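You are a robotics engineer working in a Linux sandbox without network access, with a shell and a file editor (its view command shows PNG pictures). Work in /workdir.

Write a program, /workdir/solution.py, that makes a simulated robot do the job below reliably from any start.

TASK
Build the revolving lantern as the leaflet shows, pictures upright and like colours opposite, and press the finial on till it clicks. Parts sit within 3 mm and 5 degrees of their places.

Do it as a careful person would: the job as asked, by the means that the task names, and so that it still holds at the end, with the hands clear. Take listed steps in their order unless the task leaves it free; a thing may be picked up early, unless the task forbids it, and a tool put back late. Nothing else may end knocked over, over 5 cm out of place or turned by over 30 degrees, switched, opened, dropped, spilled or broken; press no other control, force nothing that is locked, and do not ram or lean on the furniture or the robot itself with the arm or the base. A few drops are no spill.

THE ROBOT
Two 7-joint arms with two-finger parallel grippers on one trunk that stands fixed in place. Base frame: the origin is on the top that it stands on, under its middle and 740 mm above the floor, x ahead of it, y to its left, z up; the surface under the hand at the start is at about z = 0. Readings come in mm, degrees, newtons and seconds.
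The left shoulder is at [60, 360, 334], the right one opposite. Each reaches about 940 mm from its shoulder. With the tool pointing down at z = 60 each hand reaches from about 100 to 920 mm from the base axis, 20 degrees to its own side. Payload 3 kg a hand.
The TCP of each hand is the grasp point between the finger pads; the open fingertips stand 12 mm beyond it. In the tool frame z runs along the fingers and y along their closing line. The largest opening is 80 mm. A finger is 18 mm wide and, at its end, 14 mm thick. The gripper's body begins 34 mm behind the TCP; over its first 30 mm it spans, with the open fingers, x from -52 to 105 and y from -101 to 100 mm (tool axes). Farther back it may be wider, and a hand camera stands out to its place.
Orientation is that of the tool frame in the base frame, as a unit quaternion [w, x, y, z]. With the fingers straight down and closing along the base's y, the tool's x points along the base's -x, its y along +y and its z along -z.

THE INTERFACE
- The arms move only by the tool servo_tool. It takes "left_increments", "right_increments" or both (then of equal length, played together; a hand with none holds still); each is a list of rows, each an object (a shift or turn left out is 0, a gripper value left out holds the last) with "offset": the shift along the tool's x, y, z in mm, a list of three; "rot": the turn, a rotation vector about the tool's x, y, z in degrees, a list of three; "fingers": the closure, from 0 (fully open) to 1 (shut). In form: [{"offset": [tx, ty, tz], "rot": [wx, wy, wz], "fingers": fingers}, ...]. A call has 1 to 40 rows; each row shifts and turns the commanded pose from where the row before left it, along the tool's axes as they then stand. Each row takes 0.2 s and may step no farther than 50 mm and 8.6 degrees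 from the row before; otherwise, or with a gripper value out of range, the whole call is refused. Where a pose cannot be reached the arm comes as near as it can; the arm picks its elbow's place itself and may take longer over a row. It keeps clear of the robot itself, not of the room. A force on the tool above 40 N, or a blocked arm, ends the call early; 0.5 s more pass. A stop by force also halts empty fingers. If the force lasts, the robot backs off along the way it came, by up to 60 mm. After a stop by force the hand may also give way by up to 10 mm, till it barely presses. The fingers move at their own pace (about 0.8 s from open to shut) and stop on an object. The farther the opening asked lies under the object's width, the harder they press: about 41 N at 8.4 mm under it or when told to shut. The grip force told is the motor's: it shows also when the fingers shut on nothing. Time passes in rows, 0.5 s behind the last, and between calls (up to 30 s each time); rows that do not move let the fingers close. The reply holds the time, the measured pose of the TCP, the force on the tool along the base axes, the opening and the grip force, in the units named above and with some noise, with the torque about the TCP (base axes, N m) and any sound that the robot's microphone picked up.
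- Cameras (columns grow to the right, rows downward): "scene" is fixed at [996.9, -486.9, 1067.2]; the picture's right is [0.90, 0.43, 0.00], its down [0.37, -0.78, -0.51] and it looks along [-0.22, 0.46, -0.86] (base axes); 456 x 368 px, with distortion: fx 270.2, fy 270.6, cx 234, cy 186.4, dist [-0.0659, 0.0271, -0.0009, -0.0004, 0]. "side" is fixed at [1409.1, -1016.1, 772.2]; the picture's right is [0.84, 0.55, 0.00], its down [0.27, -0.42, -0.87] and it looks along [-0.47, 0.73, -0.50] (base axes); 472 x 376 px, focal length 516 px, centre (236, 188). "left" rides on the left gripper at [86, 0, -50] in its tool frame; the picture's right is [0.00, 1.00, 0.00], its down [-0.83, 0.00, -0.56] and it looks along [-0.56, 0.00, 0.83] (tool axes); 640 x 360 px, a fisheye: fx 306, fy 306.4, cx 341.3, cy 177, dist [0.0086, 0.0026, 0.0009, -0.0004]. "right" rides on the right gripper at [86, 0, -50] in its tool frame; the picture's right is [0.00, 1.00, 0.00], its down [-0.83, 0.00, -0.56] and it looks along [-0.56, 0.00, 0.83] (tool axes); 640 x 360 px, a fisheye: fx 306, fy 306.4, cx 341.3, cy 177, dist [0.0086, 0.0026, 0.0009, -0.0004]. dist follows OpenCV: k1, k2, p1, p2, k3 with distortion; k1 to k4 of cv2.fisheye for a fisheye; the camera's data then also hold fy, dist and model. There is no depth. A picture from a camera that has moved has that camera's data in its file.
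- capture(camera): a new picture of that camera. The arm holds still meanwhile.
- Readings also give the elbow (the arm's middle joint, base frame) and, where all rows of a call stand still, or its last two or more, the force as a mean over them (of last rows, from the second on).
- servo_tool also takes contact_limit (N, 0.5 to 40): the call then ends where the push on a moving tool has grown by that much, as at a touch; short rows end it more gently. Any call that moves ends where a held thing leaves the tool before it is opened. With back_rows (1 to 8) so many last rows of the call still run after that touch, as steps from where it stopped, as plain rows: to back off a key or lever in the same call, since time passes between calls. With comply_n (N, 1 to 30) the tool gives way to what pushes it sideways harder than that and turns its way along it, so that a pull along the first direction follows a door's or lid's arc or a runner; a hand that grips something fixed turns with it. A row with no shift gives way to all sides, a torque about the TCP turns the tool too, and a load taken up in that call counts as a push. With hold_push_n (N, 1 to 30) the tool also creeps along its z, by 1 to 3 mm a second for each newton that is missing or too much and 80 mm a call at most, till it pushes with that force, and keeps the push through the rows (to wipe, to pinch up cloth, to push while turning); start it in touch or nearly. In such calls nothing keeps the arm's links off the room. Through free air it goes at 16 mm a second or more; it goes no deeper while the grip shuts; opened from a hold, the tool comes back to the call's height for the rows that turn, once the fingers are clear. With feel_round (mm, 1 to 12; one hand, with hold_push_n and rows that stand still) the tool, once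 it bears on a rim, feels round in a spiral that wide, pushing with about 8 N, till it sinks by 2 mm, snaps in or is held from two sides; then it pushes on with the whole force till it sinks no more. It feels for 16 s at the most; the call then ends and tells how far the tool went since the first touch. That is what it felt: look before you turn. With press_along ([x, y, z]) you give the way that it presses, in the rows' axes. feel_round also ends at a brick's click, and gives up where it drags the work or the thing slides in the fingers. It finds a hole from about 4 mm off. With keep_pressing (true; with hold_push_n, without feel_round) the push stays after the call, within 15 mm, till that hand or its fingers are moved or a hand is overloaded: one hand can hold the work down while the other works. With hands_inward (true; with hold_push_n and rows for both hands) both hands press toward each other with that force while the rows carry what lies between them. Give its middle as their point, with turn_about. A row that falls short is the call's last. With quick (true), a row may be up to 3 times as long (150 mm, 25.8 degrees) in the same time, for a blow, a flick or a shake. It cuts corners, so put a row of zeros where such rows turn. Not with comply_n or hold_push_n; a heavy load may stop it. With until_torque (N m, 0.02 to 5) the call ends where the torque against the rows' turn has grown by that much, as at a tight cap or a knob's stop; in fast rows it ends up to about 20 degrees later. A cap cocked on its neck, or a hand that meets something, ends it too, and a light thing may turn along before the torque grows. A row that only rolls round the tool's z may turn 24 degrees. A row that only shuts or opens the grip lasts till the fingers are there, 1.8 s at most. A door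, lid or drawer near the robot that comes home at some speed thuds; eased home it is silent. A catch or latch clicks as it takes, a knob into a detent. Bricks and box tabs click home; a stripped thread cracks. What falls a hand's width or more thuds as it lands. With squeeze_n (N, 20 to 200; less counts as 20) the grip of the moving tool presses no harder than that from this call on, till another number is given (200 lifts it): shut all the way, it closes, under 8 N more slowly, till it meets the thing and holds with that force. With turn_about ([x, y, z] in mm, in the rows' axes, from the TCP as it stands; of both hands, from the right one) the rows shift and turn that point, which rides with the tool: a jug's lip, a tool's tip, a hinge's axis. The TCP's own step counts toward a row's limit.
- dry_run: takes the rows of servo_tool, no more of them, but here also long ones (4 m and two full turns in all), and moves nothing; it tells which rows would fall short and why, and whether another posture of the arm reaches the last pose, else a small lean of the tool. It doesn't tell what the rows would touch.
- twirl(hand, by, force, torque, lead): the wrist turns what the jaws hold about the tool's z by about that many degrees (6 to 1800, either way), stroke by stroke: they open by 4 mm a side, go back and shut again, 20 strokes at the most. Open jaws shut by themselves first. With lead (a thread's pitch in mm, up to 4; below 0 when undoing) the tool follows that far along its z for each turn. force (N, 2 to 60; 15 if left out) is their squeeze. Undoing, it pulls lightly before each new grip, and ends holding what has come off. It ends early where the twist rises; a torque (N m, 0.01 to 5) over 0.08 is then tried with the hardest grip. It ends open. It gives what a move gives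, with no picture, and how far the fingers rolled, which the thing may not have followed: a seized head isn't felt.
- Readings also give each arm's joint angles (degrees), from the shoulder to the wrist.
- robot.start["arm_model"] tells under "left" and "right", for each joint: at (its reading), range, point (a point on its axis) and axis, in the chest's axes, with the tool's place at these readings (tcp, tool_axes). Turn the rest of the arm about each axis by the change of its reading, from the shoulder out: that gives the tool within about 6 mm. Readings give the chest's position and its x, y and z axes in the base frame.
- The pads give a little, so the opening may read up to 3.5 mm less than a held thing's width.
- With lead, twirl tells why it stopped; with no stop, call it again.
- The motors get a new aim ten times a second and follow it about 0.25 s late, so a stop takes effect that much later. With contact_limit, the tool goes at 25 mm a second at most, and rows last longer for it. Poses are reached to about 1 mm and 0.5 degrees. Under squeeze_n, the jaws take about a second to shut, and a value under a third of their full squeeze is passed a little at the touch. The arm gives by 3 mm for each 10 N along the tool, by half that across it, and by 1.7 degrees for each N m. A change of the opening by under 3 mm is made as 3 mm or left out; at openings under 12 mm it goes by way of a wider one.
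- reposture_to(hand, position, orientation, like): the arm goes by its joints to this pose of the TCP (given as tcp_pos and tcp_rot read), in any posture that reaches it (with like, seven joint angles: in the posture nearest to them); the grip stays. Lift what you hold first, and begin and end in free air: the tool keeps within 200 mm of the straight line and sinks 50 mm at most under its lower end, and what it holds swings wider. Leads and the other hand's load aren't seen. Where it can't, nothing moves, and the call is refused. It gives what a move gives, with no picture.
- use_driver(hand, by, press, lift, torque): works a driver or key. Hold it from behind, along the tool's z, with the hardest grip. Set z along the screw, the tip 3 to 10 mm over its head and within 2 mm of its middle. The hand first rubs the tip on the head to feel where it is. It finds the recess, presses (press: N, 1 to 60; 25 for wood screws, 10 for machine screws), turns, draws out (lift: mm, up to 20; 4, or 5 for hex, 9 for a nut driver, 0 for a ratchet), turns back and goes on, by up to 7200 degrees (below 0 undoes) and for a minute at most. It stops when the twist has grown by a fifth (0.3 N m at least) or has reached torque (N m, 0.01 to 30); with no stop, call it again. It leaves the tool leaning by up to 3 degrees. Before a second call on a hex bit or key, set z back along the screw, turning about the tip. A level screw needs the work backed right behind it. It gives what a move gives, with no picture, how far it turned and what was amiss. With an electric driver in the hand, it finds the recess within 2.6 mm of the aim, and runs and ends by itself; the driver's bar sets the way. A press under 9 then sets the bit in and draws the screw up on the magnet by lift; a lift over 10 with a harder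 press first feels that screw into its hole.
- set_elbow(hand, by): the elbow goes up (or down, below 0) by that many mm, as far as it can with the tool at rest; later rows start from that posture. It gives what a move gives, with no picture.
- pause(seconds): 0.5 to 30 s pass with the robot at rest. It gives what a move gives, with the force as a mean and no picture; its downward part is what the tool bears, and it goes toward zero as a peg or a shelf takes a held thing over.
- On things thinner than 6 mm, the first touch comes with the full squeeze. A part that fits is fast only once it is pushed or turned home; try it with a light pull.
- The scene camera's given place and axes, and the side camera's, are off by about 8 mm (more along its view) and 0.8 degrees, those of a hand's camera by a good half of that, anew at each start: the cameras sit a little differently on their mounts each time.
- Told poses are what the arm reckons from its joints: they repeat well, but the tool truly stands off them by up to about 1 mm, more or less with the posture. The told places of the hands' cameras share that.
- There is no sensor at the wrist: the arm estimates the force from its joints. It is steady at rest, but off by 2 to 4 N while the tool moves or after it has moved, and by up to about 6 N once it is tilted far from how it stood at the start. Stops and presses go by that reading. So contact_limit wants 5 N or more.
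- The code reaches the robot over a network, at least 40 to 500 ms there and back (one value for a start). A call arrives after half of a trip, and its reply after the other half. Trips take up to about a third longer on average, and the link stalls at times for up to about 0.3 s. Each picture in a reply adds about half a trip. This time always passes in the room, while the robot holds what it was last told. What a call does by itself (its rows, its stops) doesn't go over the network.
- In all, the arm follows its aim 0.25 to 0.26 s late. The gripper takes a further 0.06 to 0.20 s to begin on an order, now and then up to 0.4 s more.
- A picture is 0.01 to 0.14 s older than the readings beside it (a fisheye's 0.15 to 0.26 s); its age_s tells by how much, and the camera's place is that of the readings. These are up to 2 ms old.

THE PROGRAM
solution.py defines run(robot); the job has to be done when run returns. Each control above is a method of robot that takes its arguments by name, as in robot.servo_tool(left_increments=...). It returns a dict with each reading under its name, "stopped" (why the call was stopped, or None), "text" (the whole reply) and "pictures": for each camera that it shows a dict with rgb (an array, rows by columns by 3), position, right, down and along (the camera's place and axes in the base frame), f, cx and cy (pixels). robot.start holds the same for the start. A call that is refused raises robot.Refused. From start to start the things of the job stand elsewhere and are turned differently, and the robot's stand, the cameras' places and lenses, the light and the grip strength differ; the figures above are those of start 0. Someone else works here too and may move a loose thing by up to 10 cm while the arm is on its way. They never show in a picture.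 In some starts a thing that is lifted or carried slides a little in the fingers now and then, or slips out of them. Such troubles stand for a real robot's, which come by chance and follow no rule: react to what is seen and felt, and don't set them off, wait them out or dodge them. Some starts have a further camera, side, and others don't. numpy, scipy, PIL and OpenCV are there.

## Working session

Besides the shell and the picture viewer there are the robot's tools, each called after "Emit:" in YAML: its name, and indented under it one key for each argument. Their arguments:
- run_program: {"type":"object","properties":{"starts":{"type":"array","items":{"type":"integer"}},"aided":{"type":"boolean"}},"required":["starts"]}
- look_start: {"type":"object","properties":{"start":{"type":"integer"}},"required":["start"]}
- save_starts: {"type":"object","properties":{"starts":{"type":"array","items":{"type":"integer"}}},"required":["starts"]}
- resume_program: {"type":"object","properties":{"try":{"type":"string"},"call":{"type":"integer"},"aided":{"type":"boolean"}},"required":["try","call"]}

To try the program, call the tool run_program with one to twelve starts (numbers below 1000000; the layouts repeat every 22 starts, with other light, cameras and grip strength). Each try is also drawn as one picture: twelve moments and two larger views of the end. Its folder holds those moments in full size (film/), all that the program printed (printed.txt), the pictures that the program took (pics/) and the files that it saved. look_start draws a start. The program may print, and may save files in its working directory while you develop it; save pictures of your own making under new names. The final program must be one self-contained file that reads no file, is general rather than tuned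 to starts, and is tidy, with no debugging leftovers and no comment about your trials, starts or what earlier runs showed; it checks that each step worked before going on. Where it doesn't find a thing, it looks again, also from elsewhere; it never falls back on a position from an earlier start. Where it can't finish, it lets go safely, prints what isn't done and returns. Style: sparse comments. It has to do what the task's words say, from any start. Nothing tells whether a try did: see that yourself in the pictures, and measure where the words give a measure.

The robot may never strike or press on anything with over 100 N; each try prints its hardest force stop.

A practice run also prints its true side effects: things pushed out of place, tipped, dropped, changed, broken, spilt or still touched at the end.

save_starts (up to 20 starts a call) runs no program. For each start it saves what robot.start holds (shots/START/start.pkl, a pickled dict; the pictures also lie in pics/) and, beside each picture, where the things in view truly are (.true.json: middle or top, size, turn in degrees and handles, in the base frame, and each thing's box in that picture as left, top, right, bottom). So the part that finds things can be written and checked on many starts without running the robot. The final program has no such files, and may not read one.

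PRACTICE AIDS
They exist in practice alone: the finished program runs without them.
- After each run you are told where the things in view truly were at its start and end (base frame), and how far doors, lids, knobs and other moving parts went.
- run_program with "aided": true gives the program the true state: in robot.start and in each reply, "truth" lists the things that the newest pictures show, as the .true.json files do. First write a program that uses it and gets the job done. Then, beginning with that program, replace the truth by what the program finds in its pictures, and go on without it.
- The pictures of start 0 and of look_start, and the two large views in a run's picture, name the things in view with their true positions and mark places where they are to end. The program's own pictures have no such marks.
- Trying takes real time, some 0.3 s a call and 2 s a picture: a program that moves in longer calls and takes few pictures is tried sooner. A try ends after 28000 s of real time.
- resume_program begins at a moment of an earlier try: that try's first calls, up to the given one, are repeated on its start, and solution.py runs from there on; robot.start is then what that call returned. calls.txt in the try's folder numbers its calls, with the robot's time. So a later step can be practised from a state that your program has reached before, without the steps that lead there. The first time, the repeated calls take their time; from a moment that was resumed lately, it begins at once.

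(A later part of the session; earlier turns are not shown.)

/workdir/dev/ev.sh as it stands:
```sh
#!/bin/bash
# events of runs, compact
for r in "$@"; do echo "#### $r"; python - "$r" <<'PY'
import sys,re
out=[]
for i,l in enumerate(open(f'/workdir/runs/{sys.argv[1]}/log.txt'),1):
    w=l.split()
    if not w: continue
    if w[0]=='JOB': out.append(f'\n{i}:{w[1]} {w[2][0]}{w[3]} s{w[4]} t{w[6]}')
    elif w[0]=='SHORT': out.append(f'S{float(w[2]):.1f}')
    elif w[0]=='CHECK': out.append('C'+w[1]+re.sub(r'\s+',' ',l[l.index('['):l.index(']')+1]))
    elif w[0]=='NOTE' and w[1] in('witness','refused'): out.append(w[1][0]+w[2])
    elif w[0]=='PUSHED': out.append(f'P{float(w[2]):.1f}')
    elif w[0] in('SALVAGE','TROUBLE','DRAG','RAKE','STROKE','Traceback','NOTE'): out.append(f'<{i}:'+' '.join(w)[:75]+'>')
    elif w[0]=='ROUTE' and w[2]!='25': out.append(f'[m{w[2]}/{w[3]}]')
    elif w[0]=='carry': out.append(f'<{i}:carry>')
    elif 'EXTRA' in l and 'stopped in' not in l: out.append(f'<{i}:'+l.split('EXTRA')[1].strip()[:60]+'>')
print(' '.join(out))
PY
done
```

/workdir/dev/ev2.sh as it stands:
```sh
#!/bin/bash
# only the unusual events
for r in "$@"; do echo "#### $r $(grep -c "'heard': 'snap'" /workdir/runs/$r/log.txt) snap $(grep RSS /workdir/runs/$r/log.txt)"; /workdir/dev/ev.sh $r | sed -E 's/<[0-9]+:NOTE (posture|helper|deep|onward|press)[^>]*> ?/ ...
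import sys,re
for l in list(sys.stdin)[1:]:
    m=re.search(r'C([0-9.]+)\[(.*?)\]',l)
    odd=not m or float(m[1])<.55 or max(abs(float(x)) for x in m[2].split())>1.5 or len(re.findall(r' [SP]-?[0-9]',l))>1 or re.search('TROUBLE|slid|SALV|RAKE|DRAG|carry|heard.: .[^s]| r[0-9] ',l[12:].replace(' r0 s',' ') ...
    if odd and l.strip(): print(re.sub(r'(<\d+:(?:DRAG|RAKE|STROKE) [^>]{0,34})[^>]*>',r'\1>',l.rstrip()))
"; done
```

Emit:
run_program:
  starts: [138,141,142,143,144,145,146,147]

```text
start 138: the program ran to its end; ended at 1576 s after 988 calls; force stops 0; side effects: none; picture: runs/080_start138/film.png
truly, at the start (base frame, mm): lantern base middle [654.0, 48.0, 11.0], turned 61.0 degrees; lantern light middle [859.0, -20.0, 9.0], turned -86.0 degrees; spindle middle [731.0, 197.0, 47.0], turned 90.0 degrees; paper drum middle [835.0, 261.0, 36.0], turned -163.0 degrees; grooved post middle [731.0, 237.0, 73.0], turned 90.0 degrees; grooved post middle [730.0, 277.0, 73.0], turned 90.0 degrees; grooved post middle [730.0, 317.0, 73.0], turned 90.0 degrees; grooved post middle [730.0, 357.0, 73.0], turned 90.0 degrees; yellow lantern panel middle [849.0, 464.0, 63.0], turned 99.0 degrees; pink lantern panel middle [816.0, 459.0, 63.0], turned 99.0 degrees; yellow lantern panel middle [778.0, 452.0, 63.0], turned 99.0 degrees; pink lantern panel middle [741.0, 446.0, 63.0], turned 99.0 degrees; top frame middle [771.0, -359.0, 14.0], turned 98.0 degrees; lantern roof middle [778.0, -159.0, 31.0], turned 89.0 degrees; finial middle [862.0, 88.0, 9.0], turned -146.0 degrees; xylophone leaflet middle [559.0, 430.0, 133.0], turned -90.0 degrees
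truly, at the end (base frame, mm): lantern base middle [654.0, 49.0, 11.0], turned 61.0 degrees; lantern light middle [655.0, 49.0, 27.0], turned 151.0 degrees; spindle middle [655.0, 49.0, 65.0], turned 104.0 degrees; paper drum middle [655.0, 49.0, 87.0], turned -164.0 degrees; grooved post middle [582.0, 28.0, 73.0], turned 61.0 degrees; grooved post middle [633.0, 121.0, 73.0], turned 61.0 degrees; grooved post middle [727.0, 70.0, 73.0], turned 61.0 degrees; grooved post middle [675.0, -23.0, 73.0], turned 62.0 degrees; yellow lantern panel middle [607.0, 74.0, 73.0], turned 62.0 degrees; pink lantern panel middle [628.0, 2.0, 73.0], turned -29.0 degrees; yellow lantern panel middle [701.0, 23.0, 73.0], turned 61.0 degrees; pink lantern panel middle [679.0, 96.0, 73.0], turned -29.0 degrees; top frame middle [655.0, 49.0, 134.0], turned 151.0 degrees; lantern roof middle [655.0, 49.0, 163.0], turned 61.0 degrees; finial middle [760.0, 26.0, 15.0], turned 18.0 degrees; xylophone leaflet middle [559.0, 430.0, 133.0], turned -90.0 degrees
Not finished, since the finial lies where it cannot be taken. Not built in: finial.

start 141: the program ran to its end; ended at 1201 s after 760 calls; force stops 0; side effects: none; picture: runs/080_start141/film.png
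truly, at the start (base frame, mm): lantern base middle [701.0, -13.0, 11.0], turned 84.0 degrees; lantern light middle [891.0, 448.0, 9.0], turned -101.0 degrees; spindle middle [736.0, 113.0, 47.0], turned 99.0 degrees; paper drum middle [866.0, 14.0, 36.0], turned 85.0 degrees; grooved post middle [729.0, 153.0, 73.0], turned 99.0 degrees; grooved post middle [722.0, 192.0, 73.0], turned 99.0 degrees; grooved post middle [716.0, 232.0, 73.0], turned 99.0 degrees; grooved post middle [709.0, 271.0, 73.0], turned 99.0 degrees; yellow lantern panel middle [818.0, 427.0, 63.0], turned 94.0 degrees; pink lantern panel middle [784.0, 424.0, 63.0], turned 94.0 degrees; yellow lantern panel middle [746.0, 422.0, 63.0], turned 94.0 degrees; pink lantern panel middle [708.0, 419.0, 63.0], turned 94.0 degrees; top frame middle [795.0, -424.0, 15.0], turned -60.0 degrees; lantern roof middle [747.0, -178.0, 31.0], turned 94.0 degrees; finial middle [903.0, -174.0, 9.0], turned 35.0 degrees; beater middle [405.0, -194.0, 63.0], turned -90.0 degrees
truly, at the end (base frame, mm): lantern base middle [702.0, -12.0, 11.0], turned 84.0 degrees; lantern light middle [701.0, -12.0, 27.0], turned -100.0 degrees; spindle middle [701.0, -11.0, 65.0], turned 25.0 degrees; paper drum middle [702.0, -12.0, 87.0], turned -14.0 degrees; grooved post middle [655.0, 47.0, 73.0], turned 83.0 degrees; grooved post middle [760.0, 35.0, 73.0], turned 84.0 degrees; grooved post middle [643.0, -59.0, 73.0], turned 84.0 degrees; grooved post middle [749.0, -70.0, 73.0], turned -100.0 degrees; yellow lantern panel middle [649.0, -6.0, 73.0], turned 84.0 degrees; pink lantern panel middle [696.0, -64.0, 73.0], turned -6.0 degrees; yellow lantern panel middle [755.0, -17.0, 73.0], turned 84.0 degrees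; pink lantern panel middle [707.0, 41.0, 73.0], turned -6.0 degrees; top frame middle [702.0, -12.0, 134.0], turned -6.0 degrees; lantern roof middle [702.0, -12.0, 163.0], turned 174.0 degrees; finial middle [702.0, -12.0, 201.0], turned -111.0 degrees; xylophone leaflet middle [559.0, 380.0, 133.0], turned -90.0 degrees
The lantern is built.

start 142: the program ran to its end; ended at 1165 s after 694 calls; force stops 0; side effects: none; picture: runs/080_start142/film.png
truly, at the start (base frame, mm): lantern base middle [670.0, -1.0, 11.0], turned -83.0 degrees; lantern light middle [829.0, 328.0, 9.0], turned 37.0 degrees; spindle middle [709.0, 134.0, 47.0], turned 83.0 degrees; paper drum middle [837.0, 229.0, 36.0], turned -146.0 degrees; grooved post middle [714.0, 173.0, 73.0], turned 83.0 degrees; grooved post middle [719.0, 213.0, 73.0], turned 83.0 degrees; grooved post middle [724.0, 253.0, 73.0], turned 83.0 degrees; grooved post middle [729.0, 292.0, 73.0], turned 83.0 degrees; yellow lantern panel middle [873.0, 449.0, 63.0], turned 103.0 degrees; pink lantern panel middle [840.0, 442.0, 63.0], turned 103.0 degrees; yellow lantern panel middle [803.0, 433.0, 63.0], turned 103.0 degrees; pink lantern panel middle [766.0, 425.0, 63.0], turned 103.0 degrees; top frame middle [838.0, -427.0, 14.0], turned -94.0 degrees; lantern roof middle [743.0, -200.0, 31.0], turned 89.0 degrees; finial middle [900.0, -238.0, 9.0], turned 71.0 degrees; lantern leaflet middle [556.0, -374.0, 133.0], turned 88.0 degrees
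truly, at the end (base frame, mm): lantern base middle [670.0, -1.0, 11.0], turned -83.0 degrees; lantern light middle [671.0, -1.0, 27.0], turned 149.0 degrees; paper drum middle [671.0, -1.0, 87.0], turned 169.0 degrees; grooved post middle [729.0, -47.0, 73.0], turned 97.0 degrees; grooved post middle [716.0, 58.0, 73.0], turned 96.0 degrees; grooved post middle [625.0, -60.0, 73.0], turned 96.0 degrees; grooved post middle [611.0, 45.0, 73.0], turned 97.0 degrees; yellow lantern panel middle [723.0, 6.0, 73.0], turned 97.0 degrees; pink lantern panel middle [677.0, -54.0, 73.0], turned 7.0 degrees; yellow lantern panel middle [618.0, -7.0, 73.0], turned 98.0 degrees; pink lantern panel middle [664.0, 51.0, 73.0], turned 7.0 degrees; top frame middle [671.0, -1.0, 134.0], turned -83.0 degrees; lantern roof middle [671.0, -1.0, 163.0], turned 97.0 degrees; finial middle [671.0, -1.0, 201.0], turned -98.0 degrees; xylophone leaflet middle [559.0, 380.0, 133.0], turned -90.0 degrees; lantern leaflet middle [556.0, -374.0, 133.0], turned 88.0 degrees
The lantern is built.

start 143: the program ran to its end; ended at 1083 s after 735 calls; force stops 0; side effects: none; picture: runs/080_start143/film.png
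truly, at the start (base frame, mm): lantern base middle [700.0, -4.0, 11.0], turned 83.0 degrees; lantern light middle [890.0, 178.0, 9.0], turned -149.0 degrees; spindle middle [780.0, 156.0, 47.0], turned 99.0 degrees; paper drum middle [882.0, 290.0, 36.0], turned 148.0 degrees; grooved post middle [774.0, 195.0, 73.0], turned 99.0 degrees; grooved post middle [768.0, 235.0, 73.0], turned 99.0 degrees; grooved post middle [762.0, 274.0, 73.0], turned 99.0 degrees; grooved post middle [756.0, 314.0, 73.0], turned 99.0 degrees; yellow lantern panel middle [831.0, 402.0, 63.0], turned 90.0 degrees; pink lantern panel middle [797.0, 402.0, 63.0], turned 90.0 degrees; yellow lantern panel middle [759.0, 402.0, 63.0], turned 90.0 degrees; pink lantern panel middle [721.0, 403.0, 63.0], turned 90.0 degrees; top frame middle [795.0, -473.0, 13.0], turned 22.0 degrees; lantern roof middle [748.0, -184.0, 31.0], turned 91.0 degrees; finial middle [572.0, 96.0, 9.0], turned -172.0 degrees; beater middle [405.0, -194.0, 63.0], turned -90.0 degrees
truly, at the end (base frame, mm): lantern base middle [701.0, -3.0, 11.0], turned 82.0 degrees; lantern light middle [702.0, -4.0, 27.0], turned -112.0 degrees; paper drum middle [702.0, -4.0, 87.0], turned 157.0 degrees; grooved post middle [761.0, 42.0, 73.0], turned 81.0 degrees; grooved post middle [747.0, -63.0, 73.0], turned -11.0 degrees; grooved post middle [641.0, -49.0, 73.0], turned 82.0 degrees; grooved post middle [656.0, 56.0, 73.0], turned -8.0 degrees; yellow lantern panel middle [709.0, 49.0, 73.0], turned -8.0 degrees; pink lantern panel middle [754.0, -10.0, 73.0], turned -98.0 degrees; yellow lantern panel middle [693.0, -55.0, 73.0], turned -8.0 degrees; pink lantern panel middle [649.0, 4.0, 73.0], turned 82.0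 degrees; top frame middle [702.0, -3.0, 134.0], turned 82.0 degrees; lantern roof middle [702.0, -4.0, 163.0], turned 172.0 degrees; finial middle [702.0, -4.0, 201.0], turned -114.0 degrees; xylophone leaflet middle [559.0, 380.0, 133.0], turned -90.0 degrees; lantern leaflet middle [551.0, -315.0, 133.0], turned 88.0 degrees
The lantern is built.

start 144: the program ran to its end; ended at 869 s after 596 calls; force stops 0; side effects: none; picture: runs/080_start144/film.png
truly, at the start (base frame, mm): lantern base middle [629.0, -18.0, 11.0], turned -173.0 degrees; lantern light middle [839.0, 212.0, 9.0], turned -17.0 degrees; spindle middle [748.0, 125.0, 47.0], turned 95.0 degrees; paper drum middle [802.0, 28.0, 36.0], turned -88.0 degrees; grooved post middle [744.0, 164.0, 73.0], turned 95.0 degrees; grooved post middle [741.0, 204.0, 73.0], turned 95.0 degrees; grooved post middle [737.0, 244.0, 73.0], turned 95.0 degrees; grooved post middle [733.0, 284.0, 73.0], turned 95.0 degrees; yellow lantern panel middle [825.0, 415.0, 63.0], turned 77.0 degrees; pink lantern panel middle [793.0, 423.0, 63.0], turned 77.0 degrees; yellow lantern panel middle [756.0, 432.0, 63.0], turned 77.0 degrees; pink lantern panel middle [719.0, 441.0, 63.0], turned 77.0 degrees; top frame middle [807.0, -346.0, 18.0], turned -172.0 degrees; lantern roof middle [770.0, -184.0, 31.0], turned 89.0 degrees; finial middle [876.0, 89.0, 9.0], turned 126.0 degrees; xylophone leaflet middle [559.0, 380.0, 133.0], turned -90.0 degrees
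truly, at the end (base frame, mm): lantern base middle [629.0, -18.0, 11.0], turned -173.0 degrees; lantern light middle [630.0, -18.0, 27.0], turned -47.0 degrees; spindle middle [630.0, -18.0, 65.0], turned 142.0 degrees; paper drum middle [629.0, -18.0, 87.0], turned -8.0 degrees; grooved post middle [676.0, 41.0, 73.0], turned 8.0 degrees; grooved post middle [571.0, 28.0, 73.0], turned 6.0 degrees; grooved post middle [689.0, -65.0, 73.0], turned 97.0 degrees; grooved post middle [583.0, -77.0, 73.0], turned 8.0 degrees; yellow lantern panel middle [682.0, -12.0, 73.0], turned -83.0 degrees; pink lantern panel middle [623.0, 34.0, 73.0], turned -173.0 degrees; yellow lantern panel middle [577.0, -25.0, 73.0], turned -83.0 degrees; pink lantern panel middle [635.0, -70.0, 73.0], turned 7.0 degrees; top frame middle [630.0, -18.0, 134.0], turned -173.0 degrees; lantern roof middle [630.0, -18.0, 163.0], turned 97.0 degrees; finial middle [630.0, -18.0, 201.0], turned -142.0 degrees; xylophone leaflet middle [559.0, 380.0, 133.0], turned -90.0 degrees
The lantern is built.

start 145: the program ran to its end; ended at 1164 s after 649 calls; force stops 0; side effects: none; picture: runs/080_start145/film.png
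truly, at the start (base frame, mm): lantern base middle [606.0, -115.0, 11.0], turned 62.0 degrees; lantern light middle [845.0, 192.0, 9.0], turned -132.0 degrees; spindle middle [719.0, 45.0, 47.0], turned 94.0 degrees; paper drum middle [863.0, 95.0, 36.0], turned -94.0 degrees; grooved post middle [716.0, 85.0, 73.0], turned 94.0 degrees; grooved post middle [714.0, 125.0, 73.0], turned 94.0 degrees; grooved post middle [711.0, 165.0, 73.0], turned 94.0 degrees; grooved post middle [708.0, 205.0, 73.0], turned 94.0 degrees; yellow lantern panel middle [813.0, 296.0, 63.0], turned 69.0 degrees; pink lantern panel middle [781.0, 308.0, 63.0], turned 69.0 degrees; yellow lantern panel middle [746.0, 321.0, 63.0], turned 69.0 degrees; pink lantern panel middle [710.0, 335.0, 63.0], turned 69.0 degrees; top frame middle [821.0, -358.0, 14.0], turned -20.0 degrees; lantern roof middle [822.0, -137.0, 31.0], turned 159.0 degrees; finial middle [696.0, -416.0, 9.0], turned 19.0 degrees; xylophone leaflet middle [559.0, 280.0, 133.0], turned -90.0 degrees
truly, at the end (base frame, mm): lantern base middle [607.0, -115.0, 11.0], turned 63.0 degrees; lantern light middle [607.0, -115.0, 27.0], turned 52.0 degrees; spindle middle [607.0, -115.0, 65.0], turned 135.0 degrees; paper drum middle [607.0, -115.0, 87.0], turned -163.0 degrees; grooved post middle [630.0, -186.0, 73.0], turned -27.0 degrees; grooved post middle [584.0, -44.0, 73.0], turned -26.0 degrees; grooved post middle [535.0, -138.0, 73.0], turned 62.0 degrees; grooved post middle [678.0, -92.0, 73.0], turned 63.0 degrees; yellow lantern panel middle [632.0, -68.0, 73.0], turned -27.0 degrees; pink lantern panel middle [560.0, -91.0, 73.0], turned 63.0 degrees; yellow lantern panel middle [583.0, -162.0, 73.0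], turned 153.0 degrees; pink lantern panel middle [654.0, -139.0, 73.0], turned 63.0 degrees; top frame middle [607.0, -115.0, 134.0], turned -27.0 degrees; lantern roof middle [607.0, -115.0, 163.0], turned -117.0 degrees; finial middle [607.0, -115.0, 201.0], turned -27.0 degrees; lantern leaflet middle [539.0, -478.0, 133.0], turned 89.0 degrees
The lantern is built.

start 146: the program ran to its end; ended at 1431 s after 786 calls; force stops 0; side effects: none; picture: runs/080_start146/film.png
truly, at the start (base frame, mm): lantern base middle [738.0, -70.0, 11.0], turned -3.0 degrees; lantern light middle [899.0, 125.0, 9.0], turned -176.0 degrees; spindle middle [735.0, 72.0, 47.0], turned 94.0 degrees; paper drum middle [891.0, 211.0, 36.0], turned 44.0 degrees; grooved post middle [732.0, 112.0, 73.0], turned 94.0 degrees; grooved post middle [729.0, 152.0, 73.0], turned 94.0 degrees; grooved post middle [727.0, 192.0, 73.0], turned 94.0 degrees; grooved post middle [724.0, 232.0, 73.0], turned 94.0 degrees; yellow lantern panel middle [813.0, 330.0, 63.0], turned 85.0 degrees; pink lantern panel middle [779.0, 333.0, 63.0], turned 85.0 degrees; yellow lantern panel middle [742.0, 336.0, 63.0], turned 85.0 degrees; pink lantern panel middle [704.0, 339.0, 63.0], turned 85.0 degrees; top frame middle [797.0, -463.0, 14.0], turned 86.0 degrees; lantern roof middle [801.0, -244.0, 31.0], turned 81.0 degrees; finial middle [880.0, -140.0, 9.0], turned -35.0 degrees; gift box leaflet middle [551.0, 770.0, 133.0], turned 90.0 degrees
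truly, at the end (base frame, mm): lantern base middle [698.0, -54.0, 11.0], turned -10.0 degrees; lantern light middle [697.0, -55.0, 27.0], turned 87.0 degrees; spindle middle [697.0, -55.0, 65.0], turned 17.0 degrees; paper drum middle [698.0, -55.0, 87.0], turned -37.0 degrees; grooved post middle [741.0, -116.0, 73.0], turned 80.0 degrees; grooved post middle [636.0, -97.0, 73.0], turned 78.0 degrees; grooved post middle [655.0, 7.0, 73.0], turned 78.0 degrees; grooved post middle [759.0, -11.0, 73.0], turned -99.0 degrees; yellow lantern panel middle [707.0, -3.0, 73.0], turned 170.0 degrees; pink lantern panel middle [646.0, -46.0, 73.0], turned -100.0 degrees; yellow lantern panel middle [689.0, -107.0, 73.0], turned 170.0 degrees; pink lantern panel middle [750.0, -64.0, 73.0], turned 80.0 degrees; top frame middle [698.0, -55.0, 134.0], turned 170.0 degrees; lantern roof middle [698.0, -55.0, 163.0], turned 80.0 degrees; finial middle [698.0, -55.0, 201.0], turned -85.0 degrees; lantern leaflet middle [557.0, -431.0, 133.0], turned 95.0 degrees
The lantern is built.

start 147: the program ran to its end; ended at 1106 s after 632 calls; force stops 0; side effects: none; picture: runs/080_start147/film.png
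truly, at the start (base frame, mm): lantern base middle [617.0, -154.0, 11.0], turned 112.0 degrees; lantern light middle [819.0, 7.0, 9.0], turned -92.0 degrees; spindle middle [727.0, -8.0, 47.0], turned 91.0 degrees; paper drum middle [875.0, 158.0, 36.0], turned 42.0 degrees; grooved post middle [727.0, 32.0, 73.0], turned 91.0 degrees; grooved post middle [726.0, 72.0, 73.0], turned 91.0 degrees; grooved post middle [725.0, 112.0, 73.0], turned 91.0 degrees; grooved post middle [725.0, 152.0, 73.0], turned 91.0 degrees; yellow lantern panel middle [843.0, 327.0, 63.0], turned 100.0 degrees; pink lantern panel middle [810.0, 321.0, 63.0], turned 100.0 degrees; yellow lantern panel middle [772.0, 314.0, 63.0], turned 100.0 degrees; pink lantern panel middle [735.0, 307.0, 63.0], turned 100.0 degrees; top frame middle [819.0, -533.0, 14.0], turned -151.0 degrees; lantern roof middle [816.0, -187.0, 31.0], turned -116.0 degrees; finial middle [820.0, -58.0, 9.0], turned 89.0 degrees; gift box leaflet middle [551.0, 720.0, 133.0], turned 90.0 degrees
truly, at the end (base frame, mm): lantern base middle [619.0, -154.0, 11.0], turned 112.0 degrees; lantern light middle [620.0, -154.0, 27.0], turned -72.0 degrees; spindle middle [620.0, -155.0, 65.0], turned 82.0 degrees; paper drum middle [620.0, -155.0, 87.0], turned -42.0 degrees; grooved post middle [688.0, -184.0, 73.0], turned 112.0 degrees; grooved post middle [649.0, -85.0, 73.0], turned 22.0 degrees; grooved post middle [589.0, -223.0, 73.0], turned -158.0 degrees; grooved post middle [550.0, -125.0, 73.0], turned 22.0 degrees; yellow lantern panel middle [640.0, -203.0, 73.0], turned -158.0 degrees; pink lantern panel middle [570.0, -174.0, 73.0], turned -68.0 degrees; yellow lantern panel middle [599.0, -105.0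, 73.0], turned -158.0 degrees; pink lantern panel middle [669.0, -135.0, 73.0], turned 112.0 degrees; top frame middle [620.0, -155.0, 134.0], turned -68.0 degrees; lantern roof middle [621.0, -155.0, 163.0], turned -68.0 degrees; finial middle [621.0, -155.0, 201.0], turned -84.0 degrees; lantern leaflet middle [578.0, -486.0, 133.0], turned 93.0 degrees
The lantern is built.
```

```bash
cd /workdir; cp -r src dev/src_080 2>/dev/null; ls runs | tail -12; bash dev/ev2.sh 080_start138 2>&1 | cut -c1-260 | tail -40
```

```text
076_start140
077_start138
078_start4
079_start4
080_start138
080_start141
080_start142
080_start143
080_start144
080_start145
080_start146
080_start147
#### 080_start138 0 snap RSS 484 cpu 334
<78:carry> <177:TROUBLE the finial was missed> <208:carry>
401:light l0 s0.21 t-40 w0.53 S0.2 C0.86[-0.22 0.66 0.13] <497:carry> <498:carry> <606:TROUBLE the finial slipped out of the fingers> <625:RAKE finial 0.25912941971864 ('left', '> <643:STROKE 0.31887777912991067 0.312144114537> w0.24 <710:NOTE slid [ 0.1 -6.7 
1928:spindle l0 s0.84 t-15 w0.41 S1.2 C0.77[-0.53 0.58 0.31] <2063:RAKE finial 0 None None>
2066:drum l0 s0.89 t0 w0.82 S1.4 C0.71[ 0.2 -0.41 1.06] <2158:RAKE finial 0 None None> <2161:DRAG post stand post#0 left [36. 2. 0.]>
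2496:post#3 l2 s0.96 t0 w0.56 S0.4 C0.82[ 0.33 -0.07 0.09] <2596:RAKE finial 0 None None>
2946:panel#1 l1 s0.92 t0 w0.48 S-0.2 C0.68[ 0.03 -0.15 -0.31] <3060:RAKE finial 0 None None>
3063:frame r0 s0.91 t0 w0.4 S0.3 C0.78[ 0.35 -0.14 0.02] <3159:RAKE finial 0 None None>
3162:roof r0 s0.96 t0 w0.44 S1.3 C0.55[0.29 0.13 0.6 ] <3258:SALVAGE finial 0 None> <3259:RAKE finial 0 None None>
```

```bash
cd /workdir; wc -l src/*.py; cat src/m_builder.py
```

```text
    92 src/a_geom.py
   167 src/b_arm.py
    83 src/c_parts.py
   119 src/d_view.py
   177 src/e_find.py
   148 src/f_fit.py
    82 src/f_mounts.py
   160 src/g_scene.py
   109 src/h_plan.py
   173 src/i_body.py
   372 src/j_build.py
   191 src/k_planner.py
   148 src/l_rescue.py
   237 src/m_builder.py
    13 src/n_run.py
  2271 total


# ---------------------------------------------------------------- building

class Builder(Rescuer):
    def pull(self, grasp, shift):
        hand, whole = grasp.hand, self.scene.carriers[grasp.name]
        self.grasp(grasp)
        before = self.tool(hand)
        self.nudge(hand, shift, 20, contact_limit=10)
        self.scene.move(whole, moved(self.scene.poses[whole], (self.tool(hand) - before)[:3, 3] * [1, 1, 0]))
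        self.fingers(hand, HANDLING[kind_of(grasp.name)].opening)
        self.nudge(hand, HOVER * UP, 60)
        self.locate(hand, grasp.name)

    def drag(self, kind, plans):
        """Slides a stand or the base a little, by a part in it, so that more parts of the kind can be built in."""
        options = [option for whole in (kind + ' stand', 'base') for option in self.shifts(whole, kind)]
        for value, whole, shift in sorted(options, key=lambda option: -option[0]):
            if value < 2 * merit(plans):
                break
            names = [name for name in self.scene.riders(whole) if kind_of(name) == ('post' if whole == 'base' else kind)]
            score, grasp = self.handle(names, shift) if names else (0, None)
            if score > GOOD:
                log('DRAG', whole, grasp.name, grasp.hand, shift.round(), round(value, 3), round(merit(plans), 3), round(score, 2))  #DEV
                if whole == 'base' and self.bring_out_finial(shift):
                    return True
                self.pull(grasp, shift)
                if whole == 'base':
                    # A second grip sets the post square again.
                    self.pull(self.handle([grasp.name], 0 * UP)[1] or grasp, 0 * UP)
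                return True
        return False

    def rake(self, name, worth):
        """Pushes a low part that the hands cannot get at, with a post, to a place of more worth."""
        posts = [post for post in self.parts('post') if len(self.waiting('panel')) == 4 and not self.toppled(post)]
        strokes, options = self.strokes(name, worth), [(0, None, None)]
        if not strokes:
            return False
        for hand in HANDS:
            sweeps = self.sweeps(hand, strokes).scores.max(0)
            for post in posts:
                pick = self.reach(hand, 'post', [self.scene.poses[post]], HOVER, self.obstacles([post]))
                scores = sweeps * pick.scores[0] * outlook('post')
                k = scores.argmax()
                options.append((scores[k], k, Grasp(hand, post, pick.grips[0, k], pick.starts[0, k])))
        score, k, grasp = max(options, key=lambda option: option[0])
        log('RAKE', name, score, grasp and grasp[:2], k)  #DEV
        if score < .01:
            return False
        hand = grasp.hand
        self.pick(grasp)
        for _ in range(4):
            sweeps = self.sweeps(hand, strokes)
            i = sweeps.scores[:, k].argmax()
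            if not sweeps.scores[i, k]:
                break
            start = strokes[1][i] @ sweeps.grips[i, k]
            log('STROKE', strokes[0][i], sweeps.scores[i, k], strokes[1][i][:3, 3], strokes[2][i])  #DEV
            self.approach(hand, sweeps.starts[i, k])
            self.glide(hand, start, 25, contact_limit=6)
            self.nudge(hand, strokes[2][i], 15, contact_limit=8)
            self.nudge(hand, -3 * unit(strokes[2][i]), 15)
            self.nudge(hand, HOVER * UP, 60)
            self.scene.move(name, moved(self.scene.poses[name], strokes[2][i] - 5 * unit(strokes[2][i])))
            self.seek(name, hand)
            strokes = worth([self.scene.poses[name]])[0] <= GOOD and self.strokes(name, worth)
            if not strokes:
                break
        self.put_back(hand)
        return True

    def regrip(self, hand):
        """Takes the spindle deeper, down to the palm, while the other hand holds it by its collar."""
        other, load, arm = OTHER[hand], self.loads[hand], self.arms[hand]
        tilt = np.degrees(np.arcsin(load.in_hand[0, 2]))
        self.fingers(other, 36)
        self.travel(hand, self.posture(hand, MEETING, -90, tilt, 0))
        self.travel(other, self.posture(other, MEETING - 140 * UP, 90, 95, 180))
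        self.measure_load(hand, [self.look(hand, past_load=False)])
        T = self.held(hand) @ pose(yaw=-yaw_of(self.held(hand)) - 90 * arm.side)
        self.glide(other, T @ tool_pose((0, 0, 17), 0, 95, 180), 25, contact_limit=8)
        self.fingers(other, 0)
        log('NOTE helper', self.gap(other), self.force(other), self.force(hand))  #DEV
        if 11 < self.gap(other) < 17:
            self.fingers(hand, 20)
            self.glide(hand, T @ tool_pose((0, 0, 56), 0), 25, contact_limit=8)
            self.nudge(hand, -18 * T[:3, 2], 5, contact_limit=5)
            self.fingers(hand, 0)
            log('NOTE deep', (inv(T) @ self.tool(hand))[:3, 3], self.force(other), self.force(hand))  #DEV
            self.loads[hand] = load._replace(in_hand=inv(self.tool(hand)) @ T)
        self.fingers(other, 36)
        self.nudge(other, -80 * UP, 60)
        self.park(other)
        seat, grip = level(self.scene.poses['light']) @ HANDLING['spindle'].seats[0], inv(self.loads[hand].in_hand)
        reach = self.reach(hand, 'spindle', [seat], 42, self.obstacles(), turns(ROUND) @ grip)
        log('NOTE onward', reach.scores.max().round(2))  #DEV
        if not reach.scores.any():
            raise Failed('the light is out of reach')
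        return reach.starts[0, reach.scores.argmax()]

    def carry_finial(self, finished):
        """Lays the finial down where and how it can be taken for the last step."""
        T = self.scene.poses['finial']
        taken = self.scene.solids(['finial']) + self.clutter + solids_of('frame', self.homes['frame'])
        spots = grid(range(550, 851, 30), range(-450, 451, 30), [10], [0])
        spots = spots[clearances(taken, spots) > 48]
        poses = np.array([pose(x, y) @ turn @ FINIAL_REST for x, y, _, _ in spots for turn in turns(ROUND)])
        values = self.prospects('finial', poses, finished).reshape(len(spots), ROUND)
        values = np.prod([np.roll(values, k, 1) for k in (-1, 0, 1)], 0).ravel()**(1 / 3)
        # Failing that, it goes where the other hand can take it over.
        shared = [self.reach(hand, 'finial', poses, HOVER, self.obstacles(['finial'], finished),
                             np.array([lying_grip(0, 0), lying_grip(180, 0)])).scores.max(1) for hand in HANDS]
        values = np.maximum(values, .3 * np.min(shared, 0) + .002)
        options = [(0, None, None, None)]
        for hand, (pick, scores) in zip(HANDS, self.holds_on_finial([T], self.scene)):
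            ks = np.argsort(-scores[0])[:min(16, (scores > 0).sum())]
            if len(ks):
                put = self.reach(hand, 'finial', poses, HOVER, self.obstacles(['finial']), LYING_GRIPS[ks])
                total = values[:, None] * put.scores * scores[0, ks]**2
                i, j = np.unravel_index(total.argmax(), total.shape)
                grasp = Grasp(hand, 'finial', LYING_GRIPS[ks[j]], pick.starts[0, ks[j]])
                options.append((total[i, j], grasp, poses[i], put.starts[i, j]))
                log('   carry option', hand, LYING_SIDES[ks[j]], scores[0, ks[j]], put.scores[i, j], values[i], poses[i][:2, 3], yaw_of(poses[i] @ inv(FINIAL_REST)))  #DEV
        score, grasp, spot, start = max(options, key=lambda option: option[0])
        if not score:
            return False
        self.pick(grasp)
        self.travel(grasp.hand, start)
        self.set_down(grasp.hand, spot)
        self.locate(grasp.hand, 'finial')
        return True

    def bring_out_finial(self, shift=0.):
        """Fetches the finial early if it would be hard to get at once the lantern stands."""
        def now_and_later():
            return [self.finial_in_reach([self.scene.poses['finial']], scene)[0]
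                    for scene in (self.scene, self.finished(shift))]

        if max(now_and_later()) < 2.5 * GOOD:
            self.rake('finial', lambda poses: self.finial_in_reach(poses, self.scene) / 2.5)
        now, later = now_and_later()
        log('FINIAL', round(now, 2), round(later, 2))  #DEV
        return later < min(.6, .75 * now) and self.carry_finial(self.finished(shift))

    def dislodge(self, name):
        """Pushes a toppled part to where it can be taken."""
        return self.rake(name, lambda poses: 5 * np.array([r[0] for r in self.rescues(name, poses, self.obstacles([name]))]))

    def make_room(self, kind, plans):
        if kind in ('post', 'panel'):
            return self.drag(kind, plans)
        if kind == 'finial':
            return self.carry_finial(self.scene)
        return kind in LOOSE and self.rake(kind, lambda poses: self.prospects(kind, poses, self.scene))

    def add(self, kind):
        """Builds in one part of that kind, after making room if need be."""
        for tries_left in (4, 3, 2, 1, 0):
            self.scene.straighten()
            toppled = list(filter(self.toppled, self.waiting(kind)))
            if any(map(self.salvage, toppled)):
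                return
            if toppled == self.waiting(kind):
                if not (tries_left and self.dislodge(toppled[0])):
                    raise Lost(f'the {kind} lies where it cannot be taken')
                continue
            plans = self.assign(kind, self.scene, self.seatings(kind, self.scene))
            log('PLANS', [(p.grasp.name, p.grasp.hand[0], p.seat, round(float(p.score), 2)) for p in plans])  #DEV
            if min(p.score for p in plans) > (GOOD if kind == 'light' else 2.5 * GOOD) or not tries_left or not self.make_room(kind, plans):
                break
        plan = self.most_urgent(kind, plans)
        hand, h = plan.grasp.hand, HANDLING[kind]
        if not plan.score:
            raise Failed(f'the {kind} is out of reach')
        log('JOB', plan.grasp.name, hand, plan.seat, round(plan.score, 2), 'tilt', round(np.degrees(np.arcsin(-inv(plan.grasp.grip)[0, 2]))))  #DEV
        self.pick(plan.grasp)
        self.travel(hand, self.regrip(hand) if kind == 'spindle' else plan.start)
        self.insert(hand, h.support, h.seats[plan.seat])

    def recover(self, trouble):
        """Frees the hands, and looks for what went missing."""
        low = min(HANDS, key=lambda hand: self.tool(hand)[2, 3])
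        if not self.loads[low]:
            self.fingers(low, min(self.gap(low) + 12, 80))
        self.nudge(low, np.clip(260 - self.tool(low)[2, 3], 0, 50) * UP, 40)
        if isinstance(trouble, Missing):
            self.seek(trouble.name, low)
            self.homes[trouble.name] = self.scene.poses[trouble.name]
        for hand in HANDS:
            if self.loads[hand]:
                self.put_back(hand)

    def persist(self, action, *arguments):
        trouble, self.unlucky = None, []
        for _ in range(8):
            try:
                if trouble:
                    self.recover(trouble)
                if action == self.add and not self.waiting(*arguments):
                    return
                return action(*arguments)
            except Lost:
                raise
            except Failed as failure:
                log('TROUBLE', failure)  #DEV
                trouble = failure
                self.unlucky += self.aims.items()
        raise trouble

    def begin(self):
        views = self.get_bearings()
        self.homes = dict(self.scene.poses)
        self.scene.yellow = set(sorted(self.parts('panel'), key=lambda panel: self.scene.yellowness(panel, views))[2:])

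    def build(self):
        for kind in HANDLING:
            if kind != 'finial' and self.waiting(kind):
                self.persist(self.bring_out_finial)
            while self.waiting(kind):
                self.persist(self.add, kind)
                checkpoint(self, f'{kind}{len(self.waiting(kind))}')  #DEV

    def withdraw(self):
        """Sets down what the hands still hold, and takes them out of the way."""
        for hand in HANDS:
            for action in (self.put_back, self.lower, self.park):
                try:
                    if self.loads[hand] or action == self.park:
                        action(hand)
                except Failed as failure:
                    print(failure)

    def lower(self, hand):
        self.nudge(hand, -self.tool(hand)[2, 3] * UP, 25, contact_limit=6)
        self.release(hand, self.held(hand))
```

```bash
cd /workdir; grep -v "  fit " runs/080_start138/log.txt | cut -c1-230 | sed -n '1,200p' | grep -nE "carry|TROUBLE|FINIAL|FOUND|RAKE|STROKE|NOTE|JOB|SALV|grasp|pick|GRIP|calib|CALIB" | head -80; ls runs/080_start138
```

```text
13:NOTE posture [ 6. -0. -6.  0.  0. -0. -0.]
47:NOTE posture [ 7.  0. -7.  0.  0. -0.  0.]
77:FINIAL 0.73 0.0
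78:   carry option left [90. 30.] 0.08308313737813076 0.7266601288955652 0.24366823578784538 [757.57 -20.91] -75.00000000000003
92:TROUBLE the finial was missed
110:FINIAL 0.63 0.0
111:   carry option left [195.  40.] 0.633336888649249 0.9607336392015936 0.002 [829.09  62.43] -165.00000000000003
134:JOB light left 0 0.21 tilt -40
154:NOTE witness 0.53 [ -60.52 -225.86  135.  ]
178:FINIAL 0.91 0.0
179:   carry option right [165.  30.] 0.39379264474397324 0.8915193171320949 0.2386037990069765 [757.57 -20.91] -75.00000000000003
180:   carry option left [180.  30.] 0.9051473637887822 0.8546430244228285 0.5140996965613676 [822.43 110.91] 105.00000000000001
calls.txt
cp_drum0.pkl
cp_frame0.pkl
cp_light0.pkl
cp_panel0.pkl
cp_panel1.pkl
cp_panel2.pkl
cp_panel3.pkl
cp_post0.pkl
cp_post1.pkl
cp_post2.pkl
cp_post3.pkl
cp_roof0.pkl
cp_spindle0.pkl
cp_survey.pkl
film
film.png
fits.pkl
log.txt
pics
printed.txt
solution.py
text.txt
```

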